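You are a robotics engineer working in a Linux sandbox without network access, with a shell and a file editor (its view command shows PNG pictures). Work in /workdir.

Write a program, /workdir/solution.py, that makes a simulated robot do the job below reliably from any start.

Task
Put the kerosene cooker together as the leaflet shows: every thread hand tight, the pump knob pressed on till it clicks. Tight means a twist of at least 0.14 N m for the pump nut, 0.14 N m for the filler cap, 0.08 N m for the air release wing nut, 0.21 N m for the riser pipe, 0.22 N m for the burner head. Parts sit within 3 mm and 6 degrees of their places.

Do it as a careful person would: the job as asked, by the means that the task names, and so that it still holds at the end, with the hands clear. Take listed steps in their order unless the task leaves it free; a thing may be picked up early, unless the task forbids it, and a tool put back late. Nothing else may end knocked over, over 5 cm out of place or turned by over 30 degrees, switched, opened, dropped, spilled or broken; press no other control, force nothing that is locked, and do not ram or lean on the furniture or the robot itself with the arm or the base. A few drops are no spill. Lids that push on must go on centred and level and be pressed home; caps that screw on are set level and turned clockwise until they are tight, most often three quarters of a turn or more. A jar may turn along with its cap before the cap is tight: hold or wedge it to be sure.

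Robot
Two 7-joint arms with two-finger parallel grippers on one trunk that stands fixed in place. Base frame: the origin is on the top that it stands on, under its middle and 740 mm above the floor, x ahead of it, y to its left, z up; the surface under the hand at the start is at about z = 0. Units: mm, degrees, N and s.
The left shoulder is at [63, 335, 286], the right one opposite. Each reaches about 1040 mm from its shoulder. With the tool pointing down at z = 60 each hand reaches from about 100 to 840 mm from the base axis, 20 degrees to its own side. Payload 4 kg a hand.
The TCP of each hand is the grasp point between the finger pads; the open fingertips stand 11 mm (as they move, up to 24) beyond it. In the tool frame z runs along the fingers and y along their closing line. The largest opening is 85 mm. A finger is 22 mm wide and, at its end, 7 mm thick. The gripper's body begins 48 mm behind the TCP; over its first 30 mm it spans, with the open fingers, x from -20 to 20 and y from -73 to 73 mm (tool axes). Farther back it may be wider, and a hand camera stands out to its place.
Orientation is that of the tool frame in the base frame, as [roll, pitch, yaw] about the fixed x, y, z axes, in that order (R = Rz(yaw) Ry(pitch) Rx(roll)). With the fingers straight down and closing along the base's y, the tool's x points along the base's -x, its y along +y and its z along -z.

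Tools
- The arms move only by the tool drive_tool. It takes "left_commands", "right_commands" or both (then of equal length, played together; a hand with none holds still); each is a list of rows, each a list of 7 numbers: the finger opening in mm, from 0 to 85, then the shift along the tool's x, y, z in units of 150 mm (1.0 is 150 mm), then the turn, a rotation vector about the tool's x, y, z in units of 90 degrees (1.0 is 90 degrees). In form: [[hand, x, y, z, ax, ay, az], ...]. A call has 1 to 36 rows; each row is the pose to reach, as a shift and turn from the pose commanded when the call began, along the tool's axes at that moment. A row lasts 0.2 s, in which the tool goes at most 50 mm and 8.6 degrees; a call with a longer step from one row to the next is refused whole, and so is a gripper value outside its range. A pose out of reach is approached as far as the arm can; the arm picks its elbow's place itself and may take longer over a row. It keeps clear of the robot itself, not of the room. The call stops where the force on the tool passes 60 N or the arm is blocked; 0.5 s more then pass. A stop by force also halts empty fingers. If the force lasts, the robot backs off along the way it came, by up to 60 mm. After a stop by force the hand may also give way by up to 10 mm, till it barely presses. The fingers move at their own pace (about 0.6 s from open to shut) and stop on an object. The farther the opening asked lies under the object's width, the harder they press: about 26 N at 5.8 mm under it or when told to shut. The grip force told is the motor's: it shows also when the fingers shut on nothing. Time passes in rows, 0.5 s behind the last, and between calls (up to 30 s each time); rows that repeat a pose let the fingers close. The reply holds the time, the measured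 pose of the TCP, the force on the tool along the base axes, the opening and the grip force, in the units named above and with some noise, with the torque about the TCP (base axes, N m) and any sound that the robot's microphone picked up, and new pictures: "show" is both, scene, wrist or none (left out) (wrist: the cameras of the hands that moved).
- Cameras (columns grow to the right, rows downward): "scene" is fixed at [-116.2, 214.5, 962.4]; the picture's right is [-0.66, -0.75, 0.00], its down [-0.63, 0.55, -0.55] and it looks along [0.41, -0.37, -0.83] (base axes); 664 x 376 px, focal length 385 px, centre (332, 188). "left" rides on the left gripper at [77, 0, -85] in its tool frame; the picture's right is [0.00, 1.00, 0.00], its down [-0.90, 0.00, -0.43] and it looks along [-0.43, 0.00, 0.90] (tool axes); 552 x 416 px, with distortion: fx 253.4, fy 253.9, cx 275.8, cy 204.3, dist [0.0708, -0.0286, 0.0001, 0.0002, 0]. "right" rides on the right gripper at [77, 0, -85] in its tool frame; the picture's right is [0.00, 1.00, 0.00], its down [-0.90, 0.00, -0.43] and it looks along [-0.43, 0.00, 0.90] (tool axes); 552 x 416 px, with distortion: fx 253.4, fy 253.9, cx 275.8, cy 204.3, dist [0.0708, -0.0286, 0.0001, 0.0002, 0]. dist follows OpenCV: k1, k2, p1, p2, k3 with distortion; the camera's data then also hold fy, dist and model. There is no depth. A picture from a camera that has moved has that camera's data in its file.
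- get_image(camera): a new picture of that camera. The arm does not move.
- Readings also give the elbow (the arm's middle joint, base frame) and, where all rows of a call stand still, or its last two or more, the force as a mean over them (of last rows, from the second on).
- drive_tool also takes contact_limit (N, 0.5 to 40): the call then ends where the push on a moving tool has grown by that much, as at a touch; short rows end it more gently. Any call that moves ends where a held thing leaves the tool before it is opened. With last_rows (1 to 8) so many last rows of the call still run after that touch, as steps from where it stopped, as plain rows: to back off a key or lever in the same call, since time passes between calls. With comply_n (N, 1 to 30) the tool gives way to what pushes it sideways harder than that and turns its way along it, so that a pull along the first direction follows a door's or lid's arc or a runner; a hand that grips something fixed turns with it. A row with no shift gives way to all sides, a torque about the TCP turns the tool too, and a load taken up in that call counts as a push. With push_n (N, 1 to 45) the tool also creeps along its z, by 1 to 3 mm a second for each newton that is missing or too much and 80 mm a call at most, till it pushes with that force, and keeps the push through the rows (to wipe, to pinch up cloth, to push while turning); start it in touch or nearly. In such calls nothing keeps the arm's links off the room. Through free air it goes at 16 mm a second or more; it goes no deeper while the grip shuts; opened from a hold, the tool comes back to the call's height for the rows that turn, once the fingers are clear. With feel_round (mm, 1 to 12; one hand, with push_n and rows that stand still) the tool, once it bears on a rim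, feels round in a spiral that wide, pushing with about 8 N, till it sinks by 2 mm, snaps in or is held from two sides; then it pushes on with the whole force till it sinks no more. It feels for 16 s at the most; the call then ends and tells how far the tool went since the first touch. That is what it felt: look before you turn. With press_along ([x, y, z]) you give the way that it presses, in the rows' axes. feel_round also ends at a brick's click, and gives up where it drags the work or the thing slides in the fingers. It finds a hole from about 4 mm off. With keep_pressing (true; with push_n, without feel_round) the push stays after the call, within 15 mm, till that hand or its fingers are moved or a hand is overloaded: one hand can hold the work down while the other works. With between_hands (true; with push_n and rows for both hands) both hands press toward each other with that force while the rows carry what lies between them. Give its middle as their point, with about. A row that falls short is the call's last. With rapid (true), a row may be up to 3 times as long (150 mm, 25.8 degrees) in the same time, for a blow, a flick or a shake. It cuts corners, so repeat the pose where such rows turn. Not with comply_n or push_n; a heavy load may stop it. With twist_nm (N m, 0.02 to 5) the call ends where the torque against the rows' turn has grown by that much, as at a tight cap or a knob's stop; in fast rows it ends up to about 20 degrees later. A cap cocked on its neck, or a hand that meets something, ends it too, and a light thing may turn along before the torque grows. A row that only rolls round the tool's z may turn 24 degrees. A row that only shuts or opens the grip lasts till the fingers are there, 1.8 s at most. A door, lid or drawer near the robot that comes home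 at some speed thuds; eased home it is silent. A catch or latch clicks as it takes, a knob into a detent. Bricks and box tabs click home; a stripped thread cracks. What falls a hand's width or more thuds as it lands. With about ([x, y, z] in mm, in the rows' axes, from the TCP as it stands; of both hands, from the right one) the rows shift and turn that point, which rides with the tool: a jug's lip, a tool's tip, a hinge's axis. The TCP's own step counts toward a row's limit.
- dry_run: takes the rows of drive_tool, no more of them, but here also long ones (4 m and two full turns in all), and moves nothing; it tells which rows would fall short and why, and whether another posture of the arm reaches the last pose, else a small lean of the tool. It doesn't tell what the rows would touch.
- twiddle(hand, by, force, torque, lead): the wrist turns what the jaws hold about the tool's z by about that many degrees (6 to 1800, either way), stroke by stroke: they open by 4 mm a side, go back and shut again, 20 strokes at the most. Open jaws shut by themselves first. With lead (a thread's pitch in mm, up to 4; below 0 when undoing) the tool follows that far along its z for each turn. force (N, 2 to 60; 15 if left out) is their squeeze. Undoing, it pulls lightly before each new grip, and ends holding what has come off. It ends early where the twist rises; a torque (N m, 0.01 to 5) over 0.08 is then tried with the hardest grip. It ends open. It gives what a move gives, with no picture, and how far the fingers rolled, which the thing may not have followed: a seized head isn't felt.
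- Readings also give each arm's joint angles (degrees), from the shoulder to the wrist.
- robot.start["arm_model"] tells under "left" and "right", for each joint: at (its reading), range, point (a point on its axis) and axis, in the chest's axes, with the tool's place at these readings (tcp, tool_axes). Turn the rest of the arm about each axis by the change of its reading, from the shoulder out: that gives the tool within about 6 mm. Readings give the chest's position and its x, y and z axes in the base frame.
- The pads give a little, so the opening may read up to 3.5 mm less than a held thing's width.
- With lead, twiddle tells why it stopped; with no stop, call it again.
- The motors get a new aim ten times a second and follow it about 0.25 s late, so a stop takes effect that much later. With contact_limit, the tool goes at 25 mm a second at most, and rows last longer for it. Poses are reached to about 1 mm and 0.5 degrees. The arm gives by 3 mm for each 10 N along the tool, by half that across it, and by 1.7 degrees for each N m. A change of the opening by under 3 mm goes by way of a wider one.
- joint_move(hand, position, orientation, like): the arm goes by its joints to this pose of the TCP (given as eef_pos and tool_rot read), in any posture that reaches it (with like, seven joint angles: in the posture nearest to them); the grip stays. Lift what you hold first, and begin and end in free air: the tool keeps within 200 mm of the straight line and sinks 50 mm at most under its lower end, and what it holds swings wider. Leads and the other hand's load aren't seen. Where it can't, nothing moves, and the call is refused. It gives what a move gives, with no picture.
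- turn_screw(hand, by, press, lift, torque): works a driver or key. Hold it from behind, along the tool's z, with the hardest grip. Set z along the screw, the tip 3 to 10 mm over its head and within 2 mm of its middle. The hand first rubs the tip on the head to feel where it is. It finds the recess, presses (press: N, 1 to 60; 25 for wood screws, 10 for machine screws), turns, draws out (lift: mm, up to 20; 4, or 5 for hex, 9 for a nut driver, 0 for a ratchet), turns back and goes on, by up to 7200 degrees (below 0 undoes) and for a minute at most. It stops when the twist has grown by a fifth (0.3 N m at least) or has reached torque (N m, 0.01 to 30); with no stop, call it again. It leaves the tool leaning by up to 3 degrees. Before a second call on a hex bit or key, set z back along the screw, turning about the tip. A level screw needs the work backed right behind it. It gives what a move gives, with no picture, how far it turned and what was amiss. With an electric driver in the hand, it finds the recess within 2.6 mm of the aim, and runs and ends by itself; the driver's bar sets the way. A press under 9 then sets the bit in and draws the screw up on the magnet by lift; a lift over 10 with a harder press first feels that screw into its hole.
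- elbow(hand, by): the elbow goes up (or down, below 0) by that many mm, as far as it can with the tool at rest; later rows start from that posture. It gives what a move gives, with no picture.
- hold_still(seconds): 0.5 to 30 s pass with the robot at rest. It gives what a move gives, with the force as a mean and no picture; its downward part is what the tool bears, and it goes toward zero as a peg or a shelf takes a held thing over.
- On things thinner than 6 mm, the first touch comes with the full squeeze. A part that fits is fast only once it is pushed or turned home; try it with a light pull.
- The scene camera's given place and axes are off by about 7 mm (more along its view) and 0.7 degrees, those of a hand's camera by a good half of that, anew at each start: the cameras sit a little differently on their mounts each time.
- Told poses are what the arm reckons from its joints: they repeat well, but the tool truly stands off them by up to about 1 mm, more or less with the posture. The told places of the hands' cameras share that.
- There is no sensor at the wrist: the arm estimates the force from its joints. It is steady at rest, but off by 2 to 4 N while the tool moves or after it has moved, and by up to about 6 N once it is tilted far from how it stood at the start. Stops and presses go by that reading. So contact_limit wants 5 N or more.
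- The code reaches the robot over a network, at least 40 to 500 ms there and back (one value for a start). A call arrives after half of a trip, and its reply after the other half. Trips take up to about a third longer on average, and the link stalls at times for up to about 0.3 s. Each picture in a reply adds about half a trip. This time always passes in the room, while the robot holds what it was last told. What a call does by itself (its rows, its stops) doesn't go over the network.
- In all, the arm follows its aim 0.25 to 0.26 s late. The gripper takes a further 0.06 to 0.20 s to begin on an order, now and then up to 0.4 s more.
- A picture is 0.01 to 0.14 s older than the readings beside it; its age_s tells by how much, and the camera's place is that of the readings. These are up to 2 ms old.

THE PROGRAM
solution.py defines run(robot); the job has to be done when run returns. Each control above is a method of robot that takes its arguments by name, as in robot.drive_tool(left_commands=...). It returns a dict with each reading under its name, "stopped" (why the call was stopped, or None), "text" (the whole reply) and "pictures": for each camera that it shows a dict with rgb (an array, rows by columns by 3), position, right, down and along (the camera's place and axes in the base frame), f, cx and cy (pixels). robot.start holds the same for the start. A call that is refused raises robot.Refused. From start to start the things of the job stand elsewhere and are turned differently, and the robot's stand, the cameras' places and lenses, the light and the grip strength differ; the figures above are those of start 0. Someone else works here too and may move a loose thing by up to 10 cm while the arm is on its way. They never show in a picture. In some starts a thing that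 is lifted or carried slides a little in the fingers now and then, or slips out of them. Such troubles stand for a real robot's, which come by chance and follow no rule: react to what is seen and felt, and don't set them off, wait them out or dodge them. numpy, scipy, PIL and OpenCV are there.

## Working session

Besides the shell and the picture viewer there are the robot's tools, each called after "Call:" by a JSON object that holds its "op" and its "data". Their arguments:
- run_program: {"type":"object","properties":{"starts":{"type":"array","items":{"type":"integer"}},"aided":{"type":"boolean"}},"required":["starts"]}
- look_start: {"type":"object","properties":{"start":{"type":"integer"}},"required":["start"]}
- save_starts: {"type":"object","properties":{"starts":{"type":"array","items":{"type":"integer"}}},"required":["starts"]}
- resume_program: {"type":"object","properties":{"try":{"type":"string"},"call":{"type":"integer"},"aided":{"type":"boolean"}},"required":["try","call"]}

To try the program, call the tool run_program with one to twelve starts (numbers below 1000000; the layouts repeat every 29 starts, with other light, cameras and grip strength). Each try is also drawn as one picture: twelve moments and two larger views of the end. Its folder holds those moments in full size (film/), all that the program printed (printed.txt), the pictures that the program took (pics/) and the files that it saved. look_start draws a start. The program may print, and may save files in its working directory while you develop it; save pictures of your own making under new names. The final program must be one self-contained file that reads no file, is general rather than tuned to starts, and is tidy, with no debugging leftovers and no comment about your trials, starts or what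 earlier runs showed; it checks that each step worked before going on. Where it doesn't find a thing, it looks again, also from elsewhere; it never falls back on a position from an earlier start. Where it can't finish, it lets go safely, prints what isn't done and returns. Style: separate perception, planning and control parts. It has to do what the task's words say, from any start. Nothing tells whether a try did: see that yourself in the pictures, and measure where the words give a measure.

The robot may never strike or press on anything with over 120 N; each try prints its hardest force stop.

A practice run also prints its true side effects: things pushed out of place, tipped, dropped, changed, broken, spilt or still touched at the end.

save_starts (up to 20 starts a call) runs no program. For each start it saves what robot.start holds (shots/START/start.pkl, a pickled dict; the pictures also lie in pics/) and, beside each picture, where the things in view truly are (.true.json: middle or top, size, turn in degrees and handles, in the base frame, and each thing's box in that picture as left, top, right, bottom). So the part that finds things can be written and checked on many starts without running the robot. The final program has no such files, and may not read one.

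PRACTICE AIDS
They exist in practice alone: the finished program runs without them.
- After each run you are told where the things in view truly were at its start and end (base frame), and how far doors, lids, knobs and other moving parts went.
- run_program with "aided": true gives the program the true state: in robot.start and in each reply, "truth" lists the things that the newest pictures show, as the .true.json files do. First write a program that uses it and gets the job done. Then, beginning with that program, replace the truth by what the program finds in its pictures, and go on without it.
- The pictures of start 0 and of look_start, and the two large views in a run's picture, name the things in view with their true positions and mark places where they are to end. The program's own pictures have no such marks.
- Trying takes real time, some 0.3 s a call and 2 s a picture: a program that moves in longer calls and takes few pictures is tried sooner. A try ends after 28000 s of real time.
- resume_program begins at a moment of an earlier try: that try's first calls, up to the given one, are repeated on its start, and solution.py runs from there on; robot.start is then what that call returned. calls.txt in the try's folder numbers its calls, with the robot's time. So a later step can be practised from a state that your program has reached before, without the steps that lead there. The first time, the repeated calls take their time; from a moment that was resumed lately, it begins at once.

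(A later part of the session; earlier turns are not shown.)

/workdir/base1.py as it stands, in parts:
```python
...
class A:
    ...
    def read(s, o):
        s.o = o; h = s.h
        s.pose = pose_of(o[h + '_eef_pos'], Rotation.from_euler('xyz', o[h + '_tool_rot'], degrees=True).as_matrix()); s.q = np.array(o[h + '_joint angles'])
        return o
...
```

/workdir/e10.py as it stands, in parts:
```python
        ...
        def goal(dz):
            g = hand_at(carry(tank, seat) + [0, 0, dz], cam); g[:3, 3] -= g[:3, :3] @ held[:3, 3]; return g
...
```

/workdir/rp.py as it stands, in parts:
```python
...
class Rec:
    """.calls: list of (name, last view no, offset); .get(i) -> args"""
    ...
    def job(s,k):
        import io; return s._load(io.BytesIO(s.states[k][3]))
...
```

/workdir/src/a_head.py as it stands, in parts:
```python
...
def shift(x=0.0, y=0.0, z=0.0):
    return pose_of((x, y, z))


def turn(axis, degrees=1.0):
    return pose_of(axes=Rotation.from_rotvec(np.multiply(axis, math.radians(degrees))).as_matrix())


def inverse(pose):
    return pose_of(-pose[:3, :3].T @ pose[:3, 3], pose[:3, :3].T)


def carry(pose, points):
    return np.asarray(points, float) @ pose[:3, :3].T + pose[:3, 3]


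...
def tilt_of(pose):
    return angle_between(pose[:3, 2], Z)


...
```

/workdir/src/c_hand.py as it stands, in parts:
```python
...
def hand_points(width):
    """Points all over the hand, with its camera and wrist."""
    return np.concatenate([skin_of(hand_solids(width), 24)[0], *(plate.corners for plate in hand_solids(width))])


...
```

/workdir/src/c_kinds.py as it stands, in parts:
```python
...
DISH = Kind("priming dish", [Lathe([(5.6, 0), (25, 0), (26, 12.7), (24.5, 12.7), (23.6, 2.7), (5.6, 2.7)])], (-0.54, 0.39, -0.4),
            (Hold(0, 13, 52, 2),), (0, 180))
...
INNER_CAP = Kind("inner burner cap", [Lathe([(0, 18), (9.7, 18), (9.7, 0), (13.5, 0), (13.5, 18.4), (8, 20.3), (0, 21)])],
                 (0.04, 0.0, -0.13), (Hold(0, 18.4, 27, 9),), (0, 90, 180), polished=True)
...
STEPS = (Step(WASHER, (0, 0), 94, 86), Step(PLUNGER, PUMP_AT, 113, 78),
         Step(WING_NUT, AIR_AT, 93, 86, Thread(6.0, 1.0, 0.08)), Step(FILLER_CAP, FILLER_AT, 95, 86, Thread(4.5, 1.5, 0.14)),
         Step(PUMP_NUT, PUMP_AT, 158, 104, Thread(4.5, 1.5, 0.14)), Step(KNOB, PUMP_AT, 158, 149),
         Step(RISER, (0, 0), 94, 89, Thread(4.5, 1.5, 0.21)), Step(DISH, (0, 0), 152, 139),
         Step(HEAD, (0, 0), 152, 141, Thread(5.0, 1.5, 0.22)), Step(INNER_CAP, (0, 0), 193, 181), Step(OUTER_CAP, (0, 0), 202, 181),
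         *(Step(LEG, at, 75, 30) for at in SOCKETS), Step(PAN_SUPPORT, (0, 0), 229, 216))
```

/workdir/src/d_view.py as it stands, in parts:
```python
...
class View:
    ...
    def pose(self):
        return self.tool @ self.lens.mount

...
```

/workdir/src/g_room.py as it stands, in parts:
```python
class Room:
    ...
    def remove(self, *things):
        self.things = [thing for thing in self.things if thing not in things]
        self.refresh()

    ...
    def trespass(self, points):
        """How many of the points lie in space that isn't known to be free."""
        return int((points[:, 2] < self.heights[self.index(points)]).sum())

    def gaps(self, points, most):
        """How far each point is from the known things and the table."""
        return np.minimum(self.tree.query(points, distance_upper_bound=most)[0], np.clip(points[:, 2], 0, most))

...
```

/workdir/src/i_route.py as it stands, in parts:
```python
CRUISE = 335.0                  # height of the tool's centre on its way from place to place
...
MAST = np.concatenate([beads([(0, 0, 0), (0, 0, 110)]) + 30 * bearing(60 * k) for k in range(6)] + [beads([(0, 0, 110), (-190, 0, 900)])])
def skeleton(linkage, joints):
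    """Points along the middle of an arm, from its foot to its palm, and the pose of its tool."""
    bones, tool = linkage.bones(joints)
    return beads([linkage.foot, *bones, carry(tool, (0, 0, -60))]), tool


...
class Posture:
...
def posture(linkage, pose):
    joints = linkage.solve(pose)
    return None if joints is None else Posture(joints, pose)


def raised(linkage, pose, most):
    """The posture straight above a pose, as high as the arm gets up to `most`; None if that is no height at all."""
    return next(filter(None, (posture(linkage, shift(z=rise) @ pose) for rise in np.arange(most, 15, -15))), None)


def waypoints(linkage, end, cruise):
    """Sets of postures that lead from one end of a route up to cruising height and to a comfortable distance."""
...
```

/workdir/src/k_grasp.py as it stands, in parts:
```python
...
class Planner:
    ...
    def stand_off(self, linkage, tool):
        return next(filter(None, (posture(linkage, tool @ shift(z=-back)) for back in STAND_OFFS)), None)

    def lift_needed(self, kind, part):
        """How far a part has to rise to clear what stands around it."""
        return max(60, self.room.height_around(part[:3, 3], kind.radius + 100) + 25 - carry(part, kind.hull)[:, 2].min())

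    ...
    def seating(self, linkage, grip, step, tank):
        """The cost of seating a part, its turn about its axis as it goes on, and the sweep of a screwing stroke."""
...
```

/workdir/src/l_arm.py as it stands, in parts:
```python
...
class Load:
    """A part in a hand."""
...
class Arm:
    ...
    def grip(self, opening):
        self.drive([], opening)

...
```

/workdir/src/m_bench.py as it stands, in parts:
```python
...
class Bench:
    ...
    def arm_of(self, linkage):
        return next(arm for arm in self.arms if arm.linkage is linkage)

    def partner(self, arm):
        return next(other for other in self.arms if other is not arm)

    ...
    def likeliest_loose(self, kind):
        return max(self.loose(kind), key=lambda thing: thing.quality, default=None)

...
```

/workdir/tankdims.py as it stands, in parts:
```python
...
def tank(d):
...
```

View /workdir/tmp/a.png

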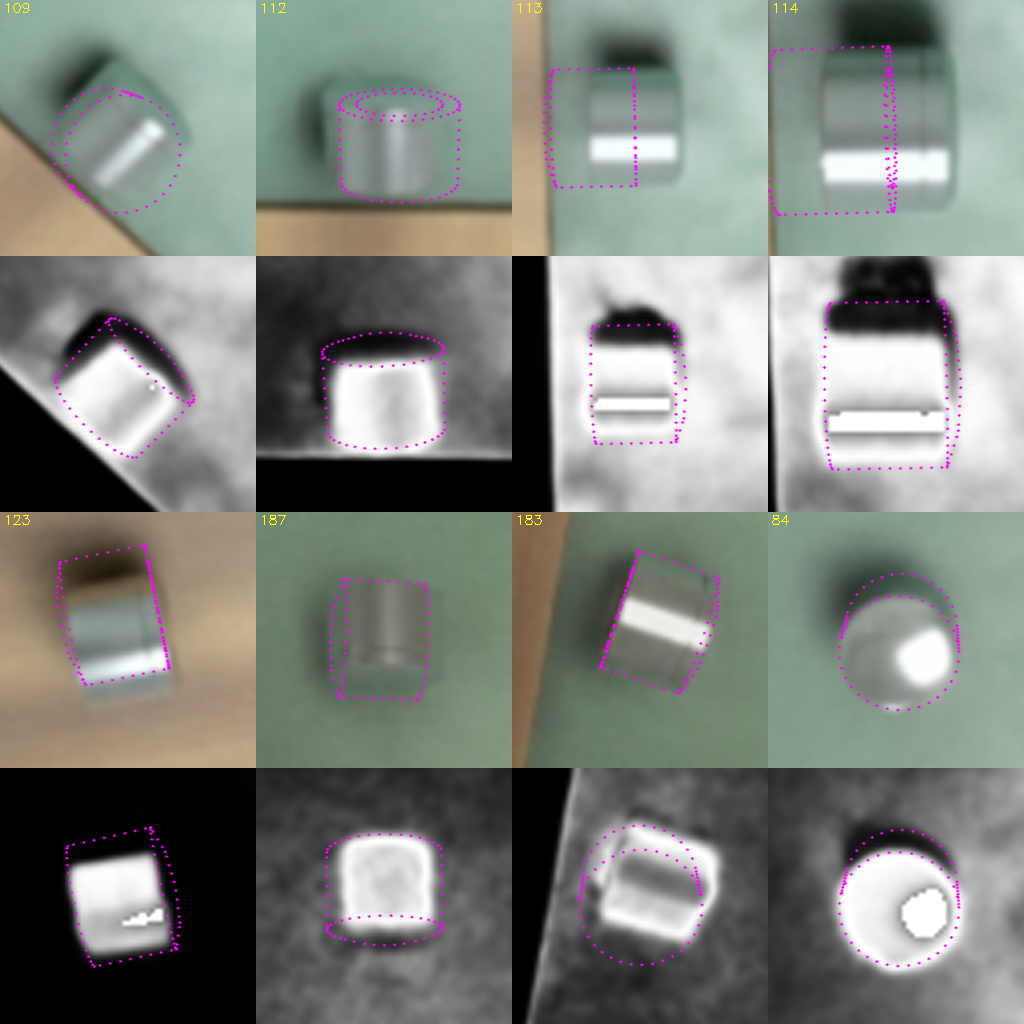

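```bash
cd /workdir; awk '/== priming/{f=1} /== inner/{f=0} f' runs/019_start9/log.txt | grep -v find_cooker | cut -c1-170 | head -24; awk '/== riser/{f=1} /== priming/{f=0} f' runs/019_start9/log.txt | grep -v find_cooker | cut -c1-170 | tail -22;  sed -n 395,406p runs/019_start9/calls.txt | cut -c1-200
```

```text
1160.1 #403 == priming dish cpu 113 mem 309 19:49:10
1160.1 #403   plan ('L', np.float64(1.7), 'lean 0', None) 0.5s
1168.0 #405 HEARD pop, thud
1168.0 #405   went right [ 357.  -627.1  335. ] 1 tres 0.0 [-46.  15.  -0.  84.  -0.  81.   0.]
1170.6 #406   went left [ 192.3 -121.2  142. ] 1 tres 0.0 [72. 32. -2. 96.  1. 52.  0.]
1171.7 #407   find_again v68 ming dish q0.63 n226 [ 191.8 -120.9    6.2] t0.0 moved [-0.6  0.3  0. ] [([192.0, -121.0, 7.0], 0)] 0.1s
1174.8 #409   find_again v69 ming dish q0.64 n543 [ 192.  -120.9    6.2] t0.0 moved [ 0.2 -0.  -0. ] [([192.0, -121.0, 7.0], 0)] 0.3s
1178.5 #410   probe 10 False left 0.5 part  [1.7, 0.3, -0.5]
1182.1 #412   lifted 51.7 23.3 [-0.4 -0.  22.2]
1187.6 #414   went left [ 412.  -117.8  199.2] 2 tres 0.0 [52. 40.  0. 68. -0. 71. 10.]
1188.7 #415   find_in_hand v70 q0.56 n328 d[-0.2 -0.  -0.2] r[ 0. -0.  0.] at [ 411.5 -117.2  183.6] [([412.0, -117.0, 184.0], 1)] 0.5s
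1206.5 #417   went left [ 420.7 -198.4  198.9] 2 tres 0.0 [55. 51. -1. 46.  1. 82.  6.]
1207.7 #418   find_in_hand v71 q0.53 n329 d[ 0.1  0.  -0. ] r[ 0. -0. -0.] at [ 420.6 -198.3  183.5] [([421.0, -198.0, 184.0], 1)] 0.5s
1211.4 #420   find_in_hand v72 q0.50 n329 d[ 0. -0. -0.] r[0. 0. 0.] at [ 420.  -197.5  165.3] [([420.0, -197.0, 166.0], 1)] 0.5s
1216.8 #422   probe 6 True left 6.0 part [ 420.7 -197.7  139. ] [1.2, 2.0, -0.5]
1221.3 #425   find_on_cooker v73 ming dish q0.48 n299 [ 420.8 -197.4  144.8] t0.3 d[ 0.3  0.1 -0.5] [([421.0, -198.0, 145.0], 0)] 0.1s
1221.3 #425 == burner head cpu 130 mem 407 19:51:02
1221.3 #425   plan ('R', np.float64(7.5), 'lean 42', (array([ 470., -400.,    8.]), 0)) 3.2s
1230.5 #427   went left [272.1 117.8 335. ] 1 tres 0.0 [ 45.  -1.   0. 103.   0.  78.   0.]
1233.9 #428   went right [ 590.9 -330.7  137.6] 1 tres 0.0 [ -4.  65.  -1.  36.  -6. 110.  14.]
1235.1 #429   find_again v74 rner head q0.49 n213 [ 504.7 -308.9   19.5] t66.8 moved [-0.7  2.6 -0.1] [] 0.9s
1235.1 #429   plan ('R', np.float64(6.7), 'lean 35', (array([ 550., -450.,    0.]), 0)) 1.9s
1240.9 #431   went right [ 591.6 -320.1  138.3] 1 tres 0.0 [  0.  66.   4.  34.  -6. 111.  -6.]
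1242.0 #432   find_again v75 rner head q0.52 n425 [ 504.4 -308.8   18.9] t65.8 moved [-0.2  0.1 -0.6] [] 2.2s
 985.6 #340   stroke 90/1080  twist -0.12 [ 411.4 -118.1  122.3] [21.  22.4]
 992.6 #343   stroke 180/1080  twist -0.01 [ 411.9 -117.2  118.3] [21.4 22.8]
 999.4 #346   stroke 270/1080  twist -0.13 [ 411.4 -117.8  118.3] [21.3 23.2]
1006.2 #349   stroke 360/1080  twist -0.06 [ 411.5 -117.6  117.8] [21.5 23. ]
1013.9 #352   stroke 450/1080  twist -0.22 [ 411.7 -117.6  117.5] [21.2 23.3]
1021.3 #355   stroke 540/1080  twist -0.11 [ 412.1 -117.3  116.8] [21.6 23.4]
1028.8 #358   stroke 630/1080  twist -0.02 [ 411.6 -117.7  116.6] [21.4 23.4]
1035.7 #361   stroke 720/1080  twist -0.16 [ 411.5 -117.4  115.9] [21.6 22.7]
1043.3 #364   stroke 810/1080  twist -0.15 [ 411.5 -117.6  115.9] [21.7 23. ]
1050.4 #367   stroke 900/1080  twist -0.07 [ 411.5 -117.5  115.6] [21.3 22.8]
1058.8 #370   stroke 990/1080  twist -0.05 [ 411.3 -117.6  115.2] [-20.9  -5.5]
1067.1 #373   stroke 1080/1080  twist 0.08 [ 411.3 -117.6  114.2] [-65.4 -38.1]
1077.4 #376   stroke 1170/1080  twist 0.23 [ 411.6 -117.4  114.3] [-82.8 -49.4]
1088.1 #379   stroke 1260/1080  twist 0.04 [ 411.8 -117.4  114.5] [-84.5 -50.6]
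1098.6 #382   stroke 1350/1080  twist 0.12 [ 411.7 -117.1  114.1] [-86.1 -51.4]
1109.1 #385   stroke 1440/1080  twist -0.01 [ 411.7 -117.6  114.2] [-87.7 -51.9]
1118.8 #388   stroke 1530/1080  twist 0.11 [ 412.  -117.2  114.1] [-89.3 -52.7]
1129.5 #391   stroke 1620/1080  twist -0.21 [ 412.1 -117.3  114.3] [-91.  -53.7]
1139.1 #394   stroke 1710/1080  twist -0.03 [ 412.  -117.4  114.1] [-92.4 -54.5]
1148.3 #397   stroke 1800/1080  twist 0.09 [ 411.5 -117.7  114.2] [-90.4 -53.7]
1153.5 #399   probe 7 True left 15.0 part [ 411.3 -117.2   89.1] [-0.5, 0.2, 2.2]
1160.1 #403   find_on_cooker v67 iser pipe q0.54 n210 [ 411.8 -117.2  120.5] t0.5 d[-0.2  0.1 -0. ] [([411.0, -117.0, 120.0], 0)] 0.1s
395 1146.8 s drive_tool
396 1148.3 s drive_tool
397 1151.9 s drive_tool
398 1153.5 s drive_tool
399 1155.3 s drive_tool
400 1156.9 s drive_tool
401 1158.9 s elbow
402 1160.1 s drive_tool
403 1162.7 s drive_tool
404 1168.0 s joint_move
405 1170.6 s joint_move
406 1171.7 s drive_tool
```

```bash
cd /workdir; for k in 0 3 4 7 9 16 21 25; do echo -n "$k: "; grep stroke runs/019_start$k/log.txt | sed 's/.*\] \[//; s/\]//' | awk '{a=$1<0?-$1:$1; if(a>m)m=a; if(a>30)n++} END{print "max j3",m,"n>30",n,"of",NR}'; grep -c '"elbow"\| elbow' runs/019_start$k/calls.txt; done; grep -h 'went' runs/019_start*/log.txt | sed 's/.*tres [0-9.]* \[//; s/\]//' | awk '{a=$3<0?-$3:$3; h[int(a/10)]++} END{for(k in h) print k*10,h[k]}' | sort -n
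```

```text
0: max j3 102.4 n>30 32 of 48
4
3: max j3 80.3 n>30 30 of 52
4
4: max j3 89.1 n>30 37 of 50
5
7: max j3 90.6 n>30 35 of 46
5
9: max j3 98.2 n>30 41 of 54
5
16: max j3 105.4 n>30 36 of 47
5
21: max j3 91.6 n>30 35 of 49
5
25: max j3 102.3 n>30 35 of 47
5
0 991
10 76
20 2
```

```bash
cd /workdir; cat > r4.py <<'E'
exec(open('rp.py').read())
def explain(b,arm,goal):
    L=arm.linkage; start=Posture(arm.joints,arm.aim); others=b.partner(arm).outline; width=arm.opening
    moving=np.concatenate([hand_points(width),arm.cargo]); cruise=CRUISE+max(0,moving[:,2].max()-60)
    def tr(j):
        line,tool=skeleton(L,j); hand=carry(tool,hand_points(width)); pts=np.concatenate([carry(tool,moving),line[30:-12]-50*Z])
        return [b.room.gaps(pts,30).min(),cdist(hand, line[:22]).min() - 58, cdist(hand, MAST).min() - 45, cdist(line[12:], MAST).min() - 90, cdist(hand, others).min() - 62, cdist(line, others).min() - 132,b.room.trespass(pts)]
    print('gap own handmast armmast handother armother tres'); print('start',start.joints.round(),start.pose[:3,3],np.round(tr(start.joints))); print('goal',goal.joints.round(),goal.pose[:3,3],np.round(tr(goal.joints)))
    for out in waypoints(L,start,cruise):
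        for back in waypoints(L,goal,cruise):
            r=[start,*out,*back[::-1],goal]
            print(len(out),len(back),[(b_.pose[:3,3].round().tolist(),np.array([tr(j) for j in np.linspace(a.joints,b_.joints,14)]).min(0)[:6].round().astype(int).tolist()) for a,b_ in itertools.pairwise(r)])
R=Rec('019_start16'); job=R.job(9); b=job.bench; th=b.likeliest_loose(INNER_CAP); print(th.middle,tilt_of(th.pose),th.quality,b.tank.middle)
plan=job.plan(th,STEPS[9],False); arm=b.arm_of(plan.linkage); arm.opening=42.; print([a.joints for a in b.arms])
explain(b,arm,job.planner.stand_off(arm.linkage,plan.part@plan.grip.pose))
E
python r4.py | cut -c1-330
```

```text
[ 159.54 -291.67   15.93] 26.150181474648356 0.4367195732161036 [ 321.65 -109.69   56.49]
[array([ 20.1,  -1.3,   5.5, 102.7,  -0.1,  78.5,   0.3]), array([-17.2,  36.8, -89.2, 108.2,  38.2,  75.1, 102.8])]
gap own handmast armmast handother armother tres
start [-17.  37. -89. 108.  38.  75. 103.] [ 321.8 -110.3  240.1] [ 18. 171. 245. 255. 239. 226.   0.]
goal [ 73.  31.  -0. 124.  11.  66. -28.] [ 156.07 -201.65  127.94] [ 30.  79.  90. 112. 198. 184.   0.]
0 0 [([156.0, -202.0, 128.0], [1, 79, 87, 112, 158, 142])]
0 1 [([156.0, -202.0, 335.0], [1, 73, 155, 162, 150, 135]), ([156.0, -202.0, 128.0], [30, 73, 90, 112, 182, 167])]
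0 1 [([240.0, -90.0, 335.0], [3, 171, 205, 223, 179, 162]), ([156.0, -202.0, 128.0], [30, 79, 90, 112, 176, 161])]
0 2 [([240.0, -90.0, 335.0], [3, 171, 205, 223, 179, 162]), ([156.0, -202.0, 335.0], [30, 73, 154, 162, 195, 176]), ([156.0, -202.0, 128.0], [30, 73, 90, 112, 182, 167])]
1 0 [([322.0, -110.0, 335.0], [3, 168, 237, 255, 196, 177]), ([156.0, -202.0, 128.0], [23, 79, 90, 112, 163, 147])]
1 1 [([322.0, -110.0, 335.0], [3, 168, 237, 255, 196, 177]), ([156.0, -202.0, 335.0], [30, 73, 155, 162, 186, 172]), ([156.0, -202.0, 128.0], [30, 73, 90, 112, 182, 167])]
1 1 [([322.0, -110.0, 335.0], [3, 168, 237, 255, 196, 177]), ([240.0, -90.0, 335.0], [30, 178, 211, 223, 194, 226]), ([156.0, -202.0, 128.0], [30, 79, 90, 112, 176, 161])]
1 2 [([322.0, -110.0, 335.0], [3, 168, 237, 255, 196, 177]), ([240.0, -90.0, 335.0], [30, 178, 211, 223, 194, 226]), ([156.0, -202.0, 335.0], [30, 73, 154, 162, 195, 176]), ([156.0, -202.0, 128.0], [30, 73, 90, 112, 182, 167])]
1 0 [([322.0, -110.0, 335.0], [3, 171, 232, 255, 195, 177]), ([156.0, -202.0, 128.0], [24, 79, 90, 112, 161, 147])]
1 1 [([322.0, -110.0, 335.0], [3, 171, 232, 255, 195, 177]), ([156.0, -202.0, 335.0], [30, 73, 155, 162, 186, 172]), ([156.0, -202.0, 128.0], [30, 73, 90, 112, 182, 167])]
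1 1 [([322.0, -110.0, 335.0], [3, 171, 232, 255, 195, 177]), ([240.0, -90.0, 335.0], [30, 188, 212, 223, 195, 226]), ([156.0, -202.0, 128.0], [30, 79, 90, 112, 176, 161])]
1 2 [([322.0, -110.0, 335.0], [3, 171, 232, 255, 195, 177]), ([240.0, -90.0, 335.0], [30, 188, 212, 223, 195, 226]), ([156.0, -202.0, 335.0], [30, 73, 154, 162, 195, 176]), ([156.0, -202.0, 128.0], [30, 73, 90, 112, 182, 167])]
2 0 [([322.0, -110.0, 335.0], [3, 168, 237, 255, 196, 177]), ([322.0, -110.0, 335.0], [30, 178, 255, 255, 225, 234]), ([156.0, -202.0, 128.0], [24, 79, 90, 112, 161, 147])]
2 1 [([322.0, -110.0, 335.0], [3, 168, 237, 255, 196, 177]), ([322.0, -110.0, 335.0], [30, 178, 255, 255, 225, 234]), ([156.0, -202.0, 335.0], [30, 73, 155, 162, 186, 172]), ([156.0, -202.0, 128.0], [30, 73, 90, 112, 182, 167])]
2 1 [([322.0, -110.0, 335.0], [3, 168, 237, 255, 196, 177]), ([322.0, -110.0, 335.0], [30, 178, 255, 255, 225, 234]), ([240.0, -90.0, 335.0], [30, 188, 212, 223, 195, 226]), ([156.0, -202.0, 128.0], [30, 79, 90, 112, 176, 161])]
2 2 [([322.0, -110.0, 335.0], [3, 168, 237, 255, 196, 177]), ([322.0, -110.0, 335.0], [30, 178, 255, 255, 225, 234]), ([240.0, -90.0, 335.0], [30, 188, 212, 223, 195, 226]), ([156.0, -202.0, 335.0], [30, 73, 154, 162, 195, 176]), ([156.0, -202.0, 128.0], [30, 73, 90, 112, 182, 167])]
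```

```bash
cd /workdir; cat > r5.py <<'E'
exec(open('r4.py').read().split("R=Rec")[0])
for k in (0,9,21):
    R=Rec(f'019_start{k}')
    print(k,[(s,max((a.joints[2] for a in R.job(s).bench.arms),key=abs)) for s in (3,4,5,7,9)])
R=Rec('019_start3'); job=R.job(7); b=job.bench; th=b.likeliest_loose(DISH)
plan=job.plan(th,STEPS[7],False); arm=b.arm_of(plan.linkage); arm.opening=44.; print([a.joints for a in b.arms])
tool=plan.part@plan.grip.pose; top=raised(arm.linkage,tool,job.planner.lift_needed(DISH,plan.part)); arm.aim,arm.joints=top.pose,top.joints
arm.load=Load(DISH,plan.grip,inverse(plan.grip.pose),plan.part); b.room.remove(th)
cost,spin,sweep=job.planner.seating(arm.linkage,plan.grip,STEPS[7],b.tank.pose)
explain(b,arm,posture(arm.linkage,b.tank.pose@shift(0,0,152+25)@turn(Z,spin)@plan.grip.pose))
E
python r5.py | cut -c1-330; for k in 0 9 21; do grep -B1 'find_on_cooker' runs/019_start$k/log.txt >/dev/null; grep 'stroke\|==' runs/019_start$k/log.txt | grep -B1 '==' | grep stroke | sed 's/.*\] \[//' | tr '\n' ' '; echo; done
```

```text
0 [(3, np.float64(1.3)), (4, np.float64(-79.6)), (5, np.float64(-52.5)), (7, np.float64(20.6)), (9, np.float64(-57.9))]
9 [(3, np.float64(19.1)), (4, np.float64(25.8)), (5, np.float64(25.3)), (7, np.float64(-81.9)), (9, np.float64(-76.0))]
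21 [(3, np.float64(51.3)), (4, np.float64(42.8)), (5, np.float64(56.0)), (7, np.float64(9.3)), (9, np.float64(47.5))]
[array([ 96.2,  34.4,  26.2,  90.1, -16.8,  59.5, -17.1]), array([-43.2,  15.2,   2.9,  83.5,  -1. ,  81.6,   1.1])]
gap own handmast armmast handother armother tres
start [76. 69.  0. 29.  0. 74. -1.] [ 236.12 -395.17   91.45] [ 30. 418. 322. 108.  28.   4.   0.]
goal [ 83.  26.   0.  94.   6.  54. -39.] [ 147.46 -156.56  200.6 ] [ 19. 272. 130. 119.  66.  65.   0.]
0 0 [([147.0, -157.0, 201.0], [6, 272, 130, 108, -1, -20])]
0 1 [([147.0, -157.0, 335.0], [30, 298, 153, 108, -5, -24]), ([147.0, -157.0, 201.0], [19, 272, 130, 119, 62, 62])]
0 1 [([145.0, -142.0, 335.0], [30, 290, 156, 108, 2, -16]), ([147.0, -157.0, 201.0], [19, 272, 130, 119, 64, 64])]
0 2 [([145.0, -142.0, 335.0], [30, 290, 156, 108, 2, -16]), ([147.0, -157.0, 335.0], [30, 290, 153, 136, 79, 75]), ([147.0, -157.0, 201.0], [19, 272, 130, 119, 62, 62])]
1 0 [([236.0, -395.0, 170.0], [30, 418, 322, 108, 17, -6]), ([147.0, -157.0, 201.0], [10, 272, 130, 108, -3, -27])]
1 1 [([236.0, -395.0, 170.0], [30, 418, 322, 108, 17, -6]), ([147.0, -157.0, 335.0], [30, 298, 153, 108, -9, -26]), ([147.0, -157.0, 201.0], [19, 272, 130, 119, 62, 62])]
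1 1 [([236.0, -395.0, 170.0], [30, 418, 322, 108, 17, -6]), ([145.0, -142.0, 335.0], [30, 290, 156, 108, -2, -20]), ([147.0, -157.0, 201.0], [19, 272, 130, 119, 64, 64])]
1 2 [([236.0, -395.0, 170.0], [30, 418, 322, 108, 17, -6]), ([145.0, -142.0, 335.0], [30, 290, 156, 108, -2, -20]), ([147.0, -157.0, 335.0], [30, 290, 153, 136, 79, 75]), ([147.0, -157.0, 201.0], [19, 272, 130, 119, 62, 62])]
1 0 [([173.0, -136.0, 335.0], [30, 289, 170, 108, 18, -4]), ([147.0, -157.0, 201.0], [19, 272, 130, 119, 66, 65])]
1 1 [([173.0, -136.0, 335.0], [30, 289, 170, 108, 18, -4]), ([147.0, -157.0, 335.0], [30, 289, 153, 136, 79, 75]), ([147.0, -157.0, 201.0], [19, 272, 130, 119, 62, 62])]
1 1 [([173.0, -136.0, 335.0], [30, 289, 170, 108, 18, -4]), ([145.0, -142.0, 335.0], [30, 286, 156, 152, 85, 84]), ([147.0, -157.0, 201.0], [19, 272, 130, 119, 64, 64])]
1 2 [([173.0, -136.0, 335.0], [30, 289, 170, 108, 18, -4]), ([145.0, -142.0, 335.0], [30, 286, 156, 152, 85, 84]), ([147.0, -157.0, 335.0], [30, 290, 153, 136, 79, 75]), ([147.0, -157.0, 201.0], [19, 272, 130, 119, 62, 62])]
2 0 [([236.0, -395.0, 170.0], [30, 418, 322, 108, 17, -6]), ([173.0, -136.0, 335.0], [30, 289, 170, 108, 11, -12]), ([147.0, -157.0, 201.0], [19, 272, 130, 119, 66, 65])]
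2 1 [([236.0, -395.0, 170.0], [30, 418, 322, 108, 17, -6]), ([173.0, -136.0, 335.0], [30, 289, 170, 108, 11, -12]), ([147.0, -157.0, 335.0], [30, 289, 153, 136, 79, 75]), ([147.0, -157.0, 201.0], [19, 272, 130, 119, 62, 62])]
2 1 [([236.0, -395.0, 170.0], [30, 418, 322, 108, 17, -6]), ([173.0, -136.0, 335.0], [30, 289, 170, 108, 11, -12]), ([145.0, -142.0, 335.0], [30, 286, 156, 152, 85, 84]), ([147.0, -157.0, 201.0], [19, 272, 130, 119, 64, 64])]
2 2 [([236.0, -395.0, 170.0], [30, 418, 322, 108, 17, -6]), ([173.0, -136.0, 335.0], [30, 289, 170, 108, 11, -12]), ([145.0, -142.0, 335.0], [30, 286, 156, 152, 85, 84]), ([147.0, -157.0, 335.0], [30, 290, 153, 136, 79, 75]), ([147.0, -157.0, 201.0], [19, 272, 130, 119, 62, 62])]
 2.6 39.7] -94.5  45.2] -86.2  37.8] 77.9 74.4] -88.9  20. ] 
 76.7 -18.5]  66.5 -64.4]  65.6 -83.7] -90.4 -53.7] -98.2  42.9] 
 85.6 -33.4]  82.2 -62. ]  88.4 -44.3] -61. -57.]  91.6 -18.3] 
```

```bash
cd /workdir; for k in 0 3 4 7 9 16 21 25; do echo "--- $k"; awk '/^ *[0-9.]+ #[0-9]+ ==/{printf "\n%s %s: ", $4,$5} /lifted/{printf "[F%s] ", $5} /stroke/{split($4,a,"/"); if (a[1]>a[2]-200) {r=($5=="RESISTED"); printf "%s%s(%s) ", a[1], r?"R":"", r?$7:$6}}' runs/019_start$k/log.txt | grep '(' ; done
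```

```text
--- 0
air release: [F22.6] 1980(0.07) 2160(0.23) 2162R(0.37) 2202R(0.33) 
filler cap: [F25.9] 960(0.00) 1085R(0.00) 1091R(-0.09) 
pump nut: [F24.6] 960(0.10) 1075R(-0.07) 1096R(-0.14) 
riser pipe: [F25.4] [F20.8] [F25.3] 960(-0.07) 1040(-0.23) 1120(-0.03) 1177R(-0.16) 1200R(-0.01) 
burner head: [F25.9] 1103R(-0.10) 1108R(-0.20) 
--- 3
air release: [F24.8] [F25.2] 1980(0.04) 2160(0.14) 2163R(0.44) 2203R(0.36) 
filler cap: [F22.4] 978(-0.04) 1084R(-0.23) 1124(0.15) 1128R(-0.13) 
pump nut: [F22.7] [F22.4] 960(-0.01) 1094R(-0.14) 1111R(0.02) 
riser pipe: [F23.3] [F28.6] 960(0.01) 1026R(0.03) 1066(-0.02) 1146(-0.02) 1218R(0.13) 
burner head: [F22.9] 1110R(-0.11) 1115R(-0.23) 
--- 4
air release: [F33.0] 1980(-0.02) 2160(0.11) 2163R(0.45) 2163R(0.33) 
filler cap: [F29.1] 960(0.17) 1080R(-0.14) 1082R(-0.16) 
pump nut: [F29.2] [F29.0] 960(0.08) 1087R(0.04) 1127(0.15) 1143R(-0.15) 
riser pipe: [F36.3] 960(-0.06) 1040(0.05) 1120(-0.17) 1139R(0.14) 1179(0.15) 1201R(-0.02) 
burner head: [F29.5] 1093R(-0.09) 1099R(-0.12) 
--- 7
air release: [F35.9] 1980(-0.12) 2160(0.01) 2161R(0.06) 2162R(0.15) 
filler cap: [F39.0] 920(0.11) 1087R(-0.13) 1101R(-0.30) 
pump nut: [F39.6] 920(-0.01) 1081R(-0.04) 1094R(0.01) 
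riser pipe: [F37.3] 900(-0.01) 990(0.07) 1080(0.05) 1090R(-0.25) 1103R(0.23) 
burner head: [F39.2] 1103R(-0.24) 1108R(-0.21) 
--- 9
air release: [F20.0] 1980(-0.06) 2160(0.20) 2178R(0.26) 2184R(0.57) 
filler cap: [F23.2] [F23.8] 960(-0.02) 1128R(-0.08) 1141R(0.01) 
pump nut: [F23.9] 920(0.01) 1150(-0.12) 1156R(-0.14) 1196(0.10) 1197R(-0.20) 
riser pipe: [F19.5] 900(-0.07) 990(-0.05) 1080(0.08) 1170(0.23) 1260(0.04) 1350(0.12) 1440(-0.01) 1530(0.11) 1620(-0.21) 1710(-0.03) 1800(0.09) 
burner head: [F23.1] [F23.5] 1109R(-0.32) 1114R(-0.25) 
--- 16
air release: [F38.2] 1980(-0.08) 2160(0.17) 2161R(0.10) 2165R(-0.05) 
filler cap: [F41.9] 960(0.03) 1076R(-0.05) 1076R(-0.08) 
pump nut: [F37.7] 920(0.17) 1080R(-0.26) 1120(0.25) 1120R(-0.10) 
riser pipe: [F34.9] 900(0.01) 990(-0.03) 1080(0.20) 1100R(-0.18) 1126R(-0.23) 
burner head: [F42.4] 1096R(-0.08) 1097R(0.07) 
--- 21
air release: [F29.4] 1980(-0.09) 2160(0.07) 2161R(-0.01) 2162R(0.64) 
filler cap: [F26.9] 920(-0.10) 1079R(-0.20) 1084R(-0.22) 
pump nut: [F26.4] 920(0.00) 1078R(-0.26) 1094R(-0.09) 
riser pipe: [F26.6] 900(0.01) 990(-0.14) 1080(0.22) 1091R(-0.05) 1108R(-0.06) 
burner head: [F23.7] 1057(-0.09) 1095R(-0.03) 1104R(-0.23) 
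--- 25
air release: [F21.6] 1980(0.02) 2160(0.24) 2161R(0.23) 2169R(0.61) 
filler cap: [F24.3] [F24.9] 960(-0.03) 1088R(-0.04) 1096R(-0.16) 
pump nut: [F24.8] 960(0.03) 1096R(-0.24) 1136(0.01) 1154R(-0.13) 
riser pipe: [F19.9] 900(-0.07) 990(0.03) 1080(0.06) 1102R(-0.16) 1127R(0.10) 
burner head: [F24.8] 1110R(-0.29) 1111R(-0.02) 
```

```bash
cd /workdir; ls; wc -l src/*.py; cat build.sh; cat devcfg.json; nproc
```

```text
base1.py
build.sh
c1.py
cam.py
dev.py
devcfg.json
e1.py
e10.py
e2.py
e3.py
e4.py
e5.py
e6.py
e7.py
e8.py
e9.py
ed.py
ed1.py
f1.py
f2.py
g1.py
g10.py
g11.py
g12.py
g2.py
g3.py
g4.py
g5.py
g6.py
g7.py
g8.py
g9.py
h1.py
h2.py
h3.py
h4.py
h5.py
h6.py
h7.py
h8.py
mon.sh
mont.py
old
p1.py
p2.py
p3.py
p4.py
p5.py
p6.py
p7.py
p8.py
p9.py
pics
plib.py
pre.py
q1.py
q2.py
q3.py
r1.py
r2.py
r3.py
r4.py
r5.py
rp.py
runs
shots
solution.py
src
start0
t1.py
t2.py
t3.py
t4.py
t5.py
t6.py
t7.py
t8.py
tab.py
tankdims.py
tk.py
tmp
trace.py
   119 src/a_head.py
   148 src/b_shapes.py
    42 src/c_hand.py
   161 src/c_kinds.py
   213 src/d_view.py
    27 src/e_calib.py
   351 src/e_find.py
    46 src/f_kin.py
    95 src/g_room.py
   117 src/i_route.py
    37 src/j_survey.py
   181 src/k_grasp.py
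   137 src/l_arm.py
   237 src/m_bench.py
   320 src/n_job.py
  2231 total
#!/bin/bash
# usage: build.sh [extra files]
cd /workdir
cat src/a_head.py src/b_shapes.py src/c_hand.py src/c_kinds.py src/d_view.py src/e_calib.py src/e_find.py src/f_kin.py src/g_room.py src/i_route.py src/j_survey.py src/k_grasp.py src/l_arm.py src/m_bench.py src/n_job.py "$@" > solution.py
python -c "import ast;ast.parse(open('solution.py').read())" && wc -l solution.py
{"all":{"time":2600,"setbacks":14}}
2
```

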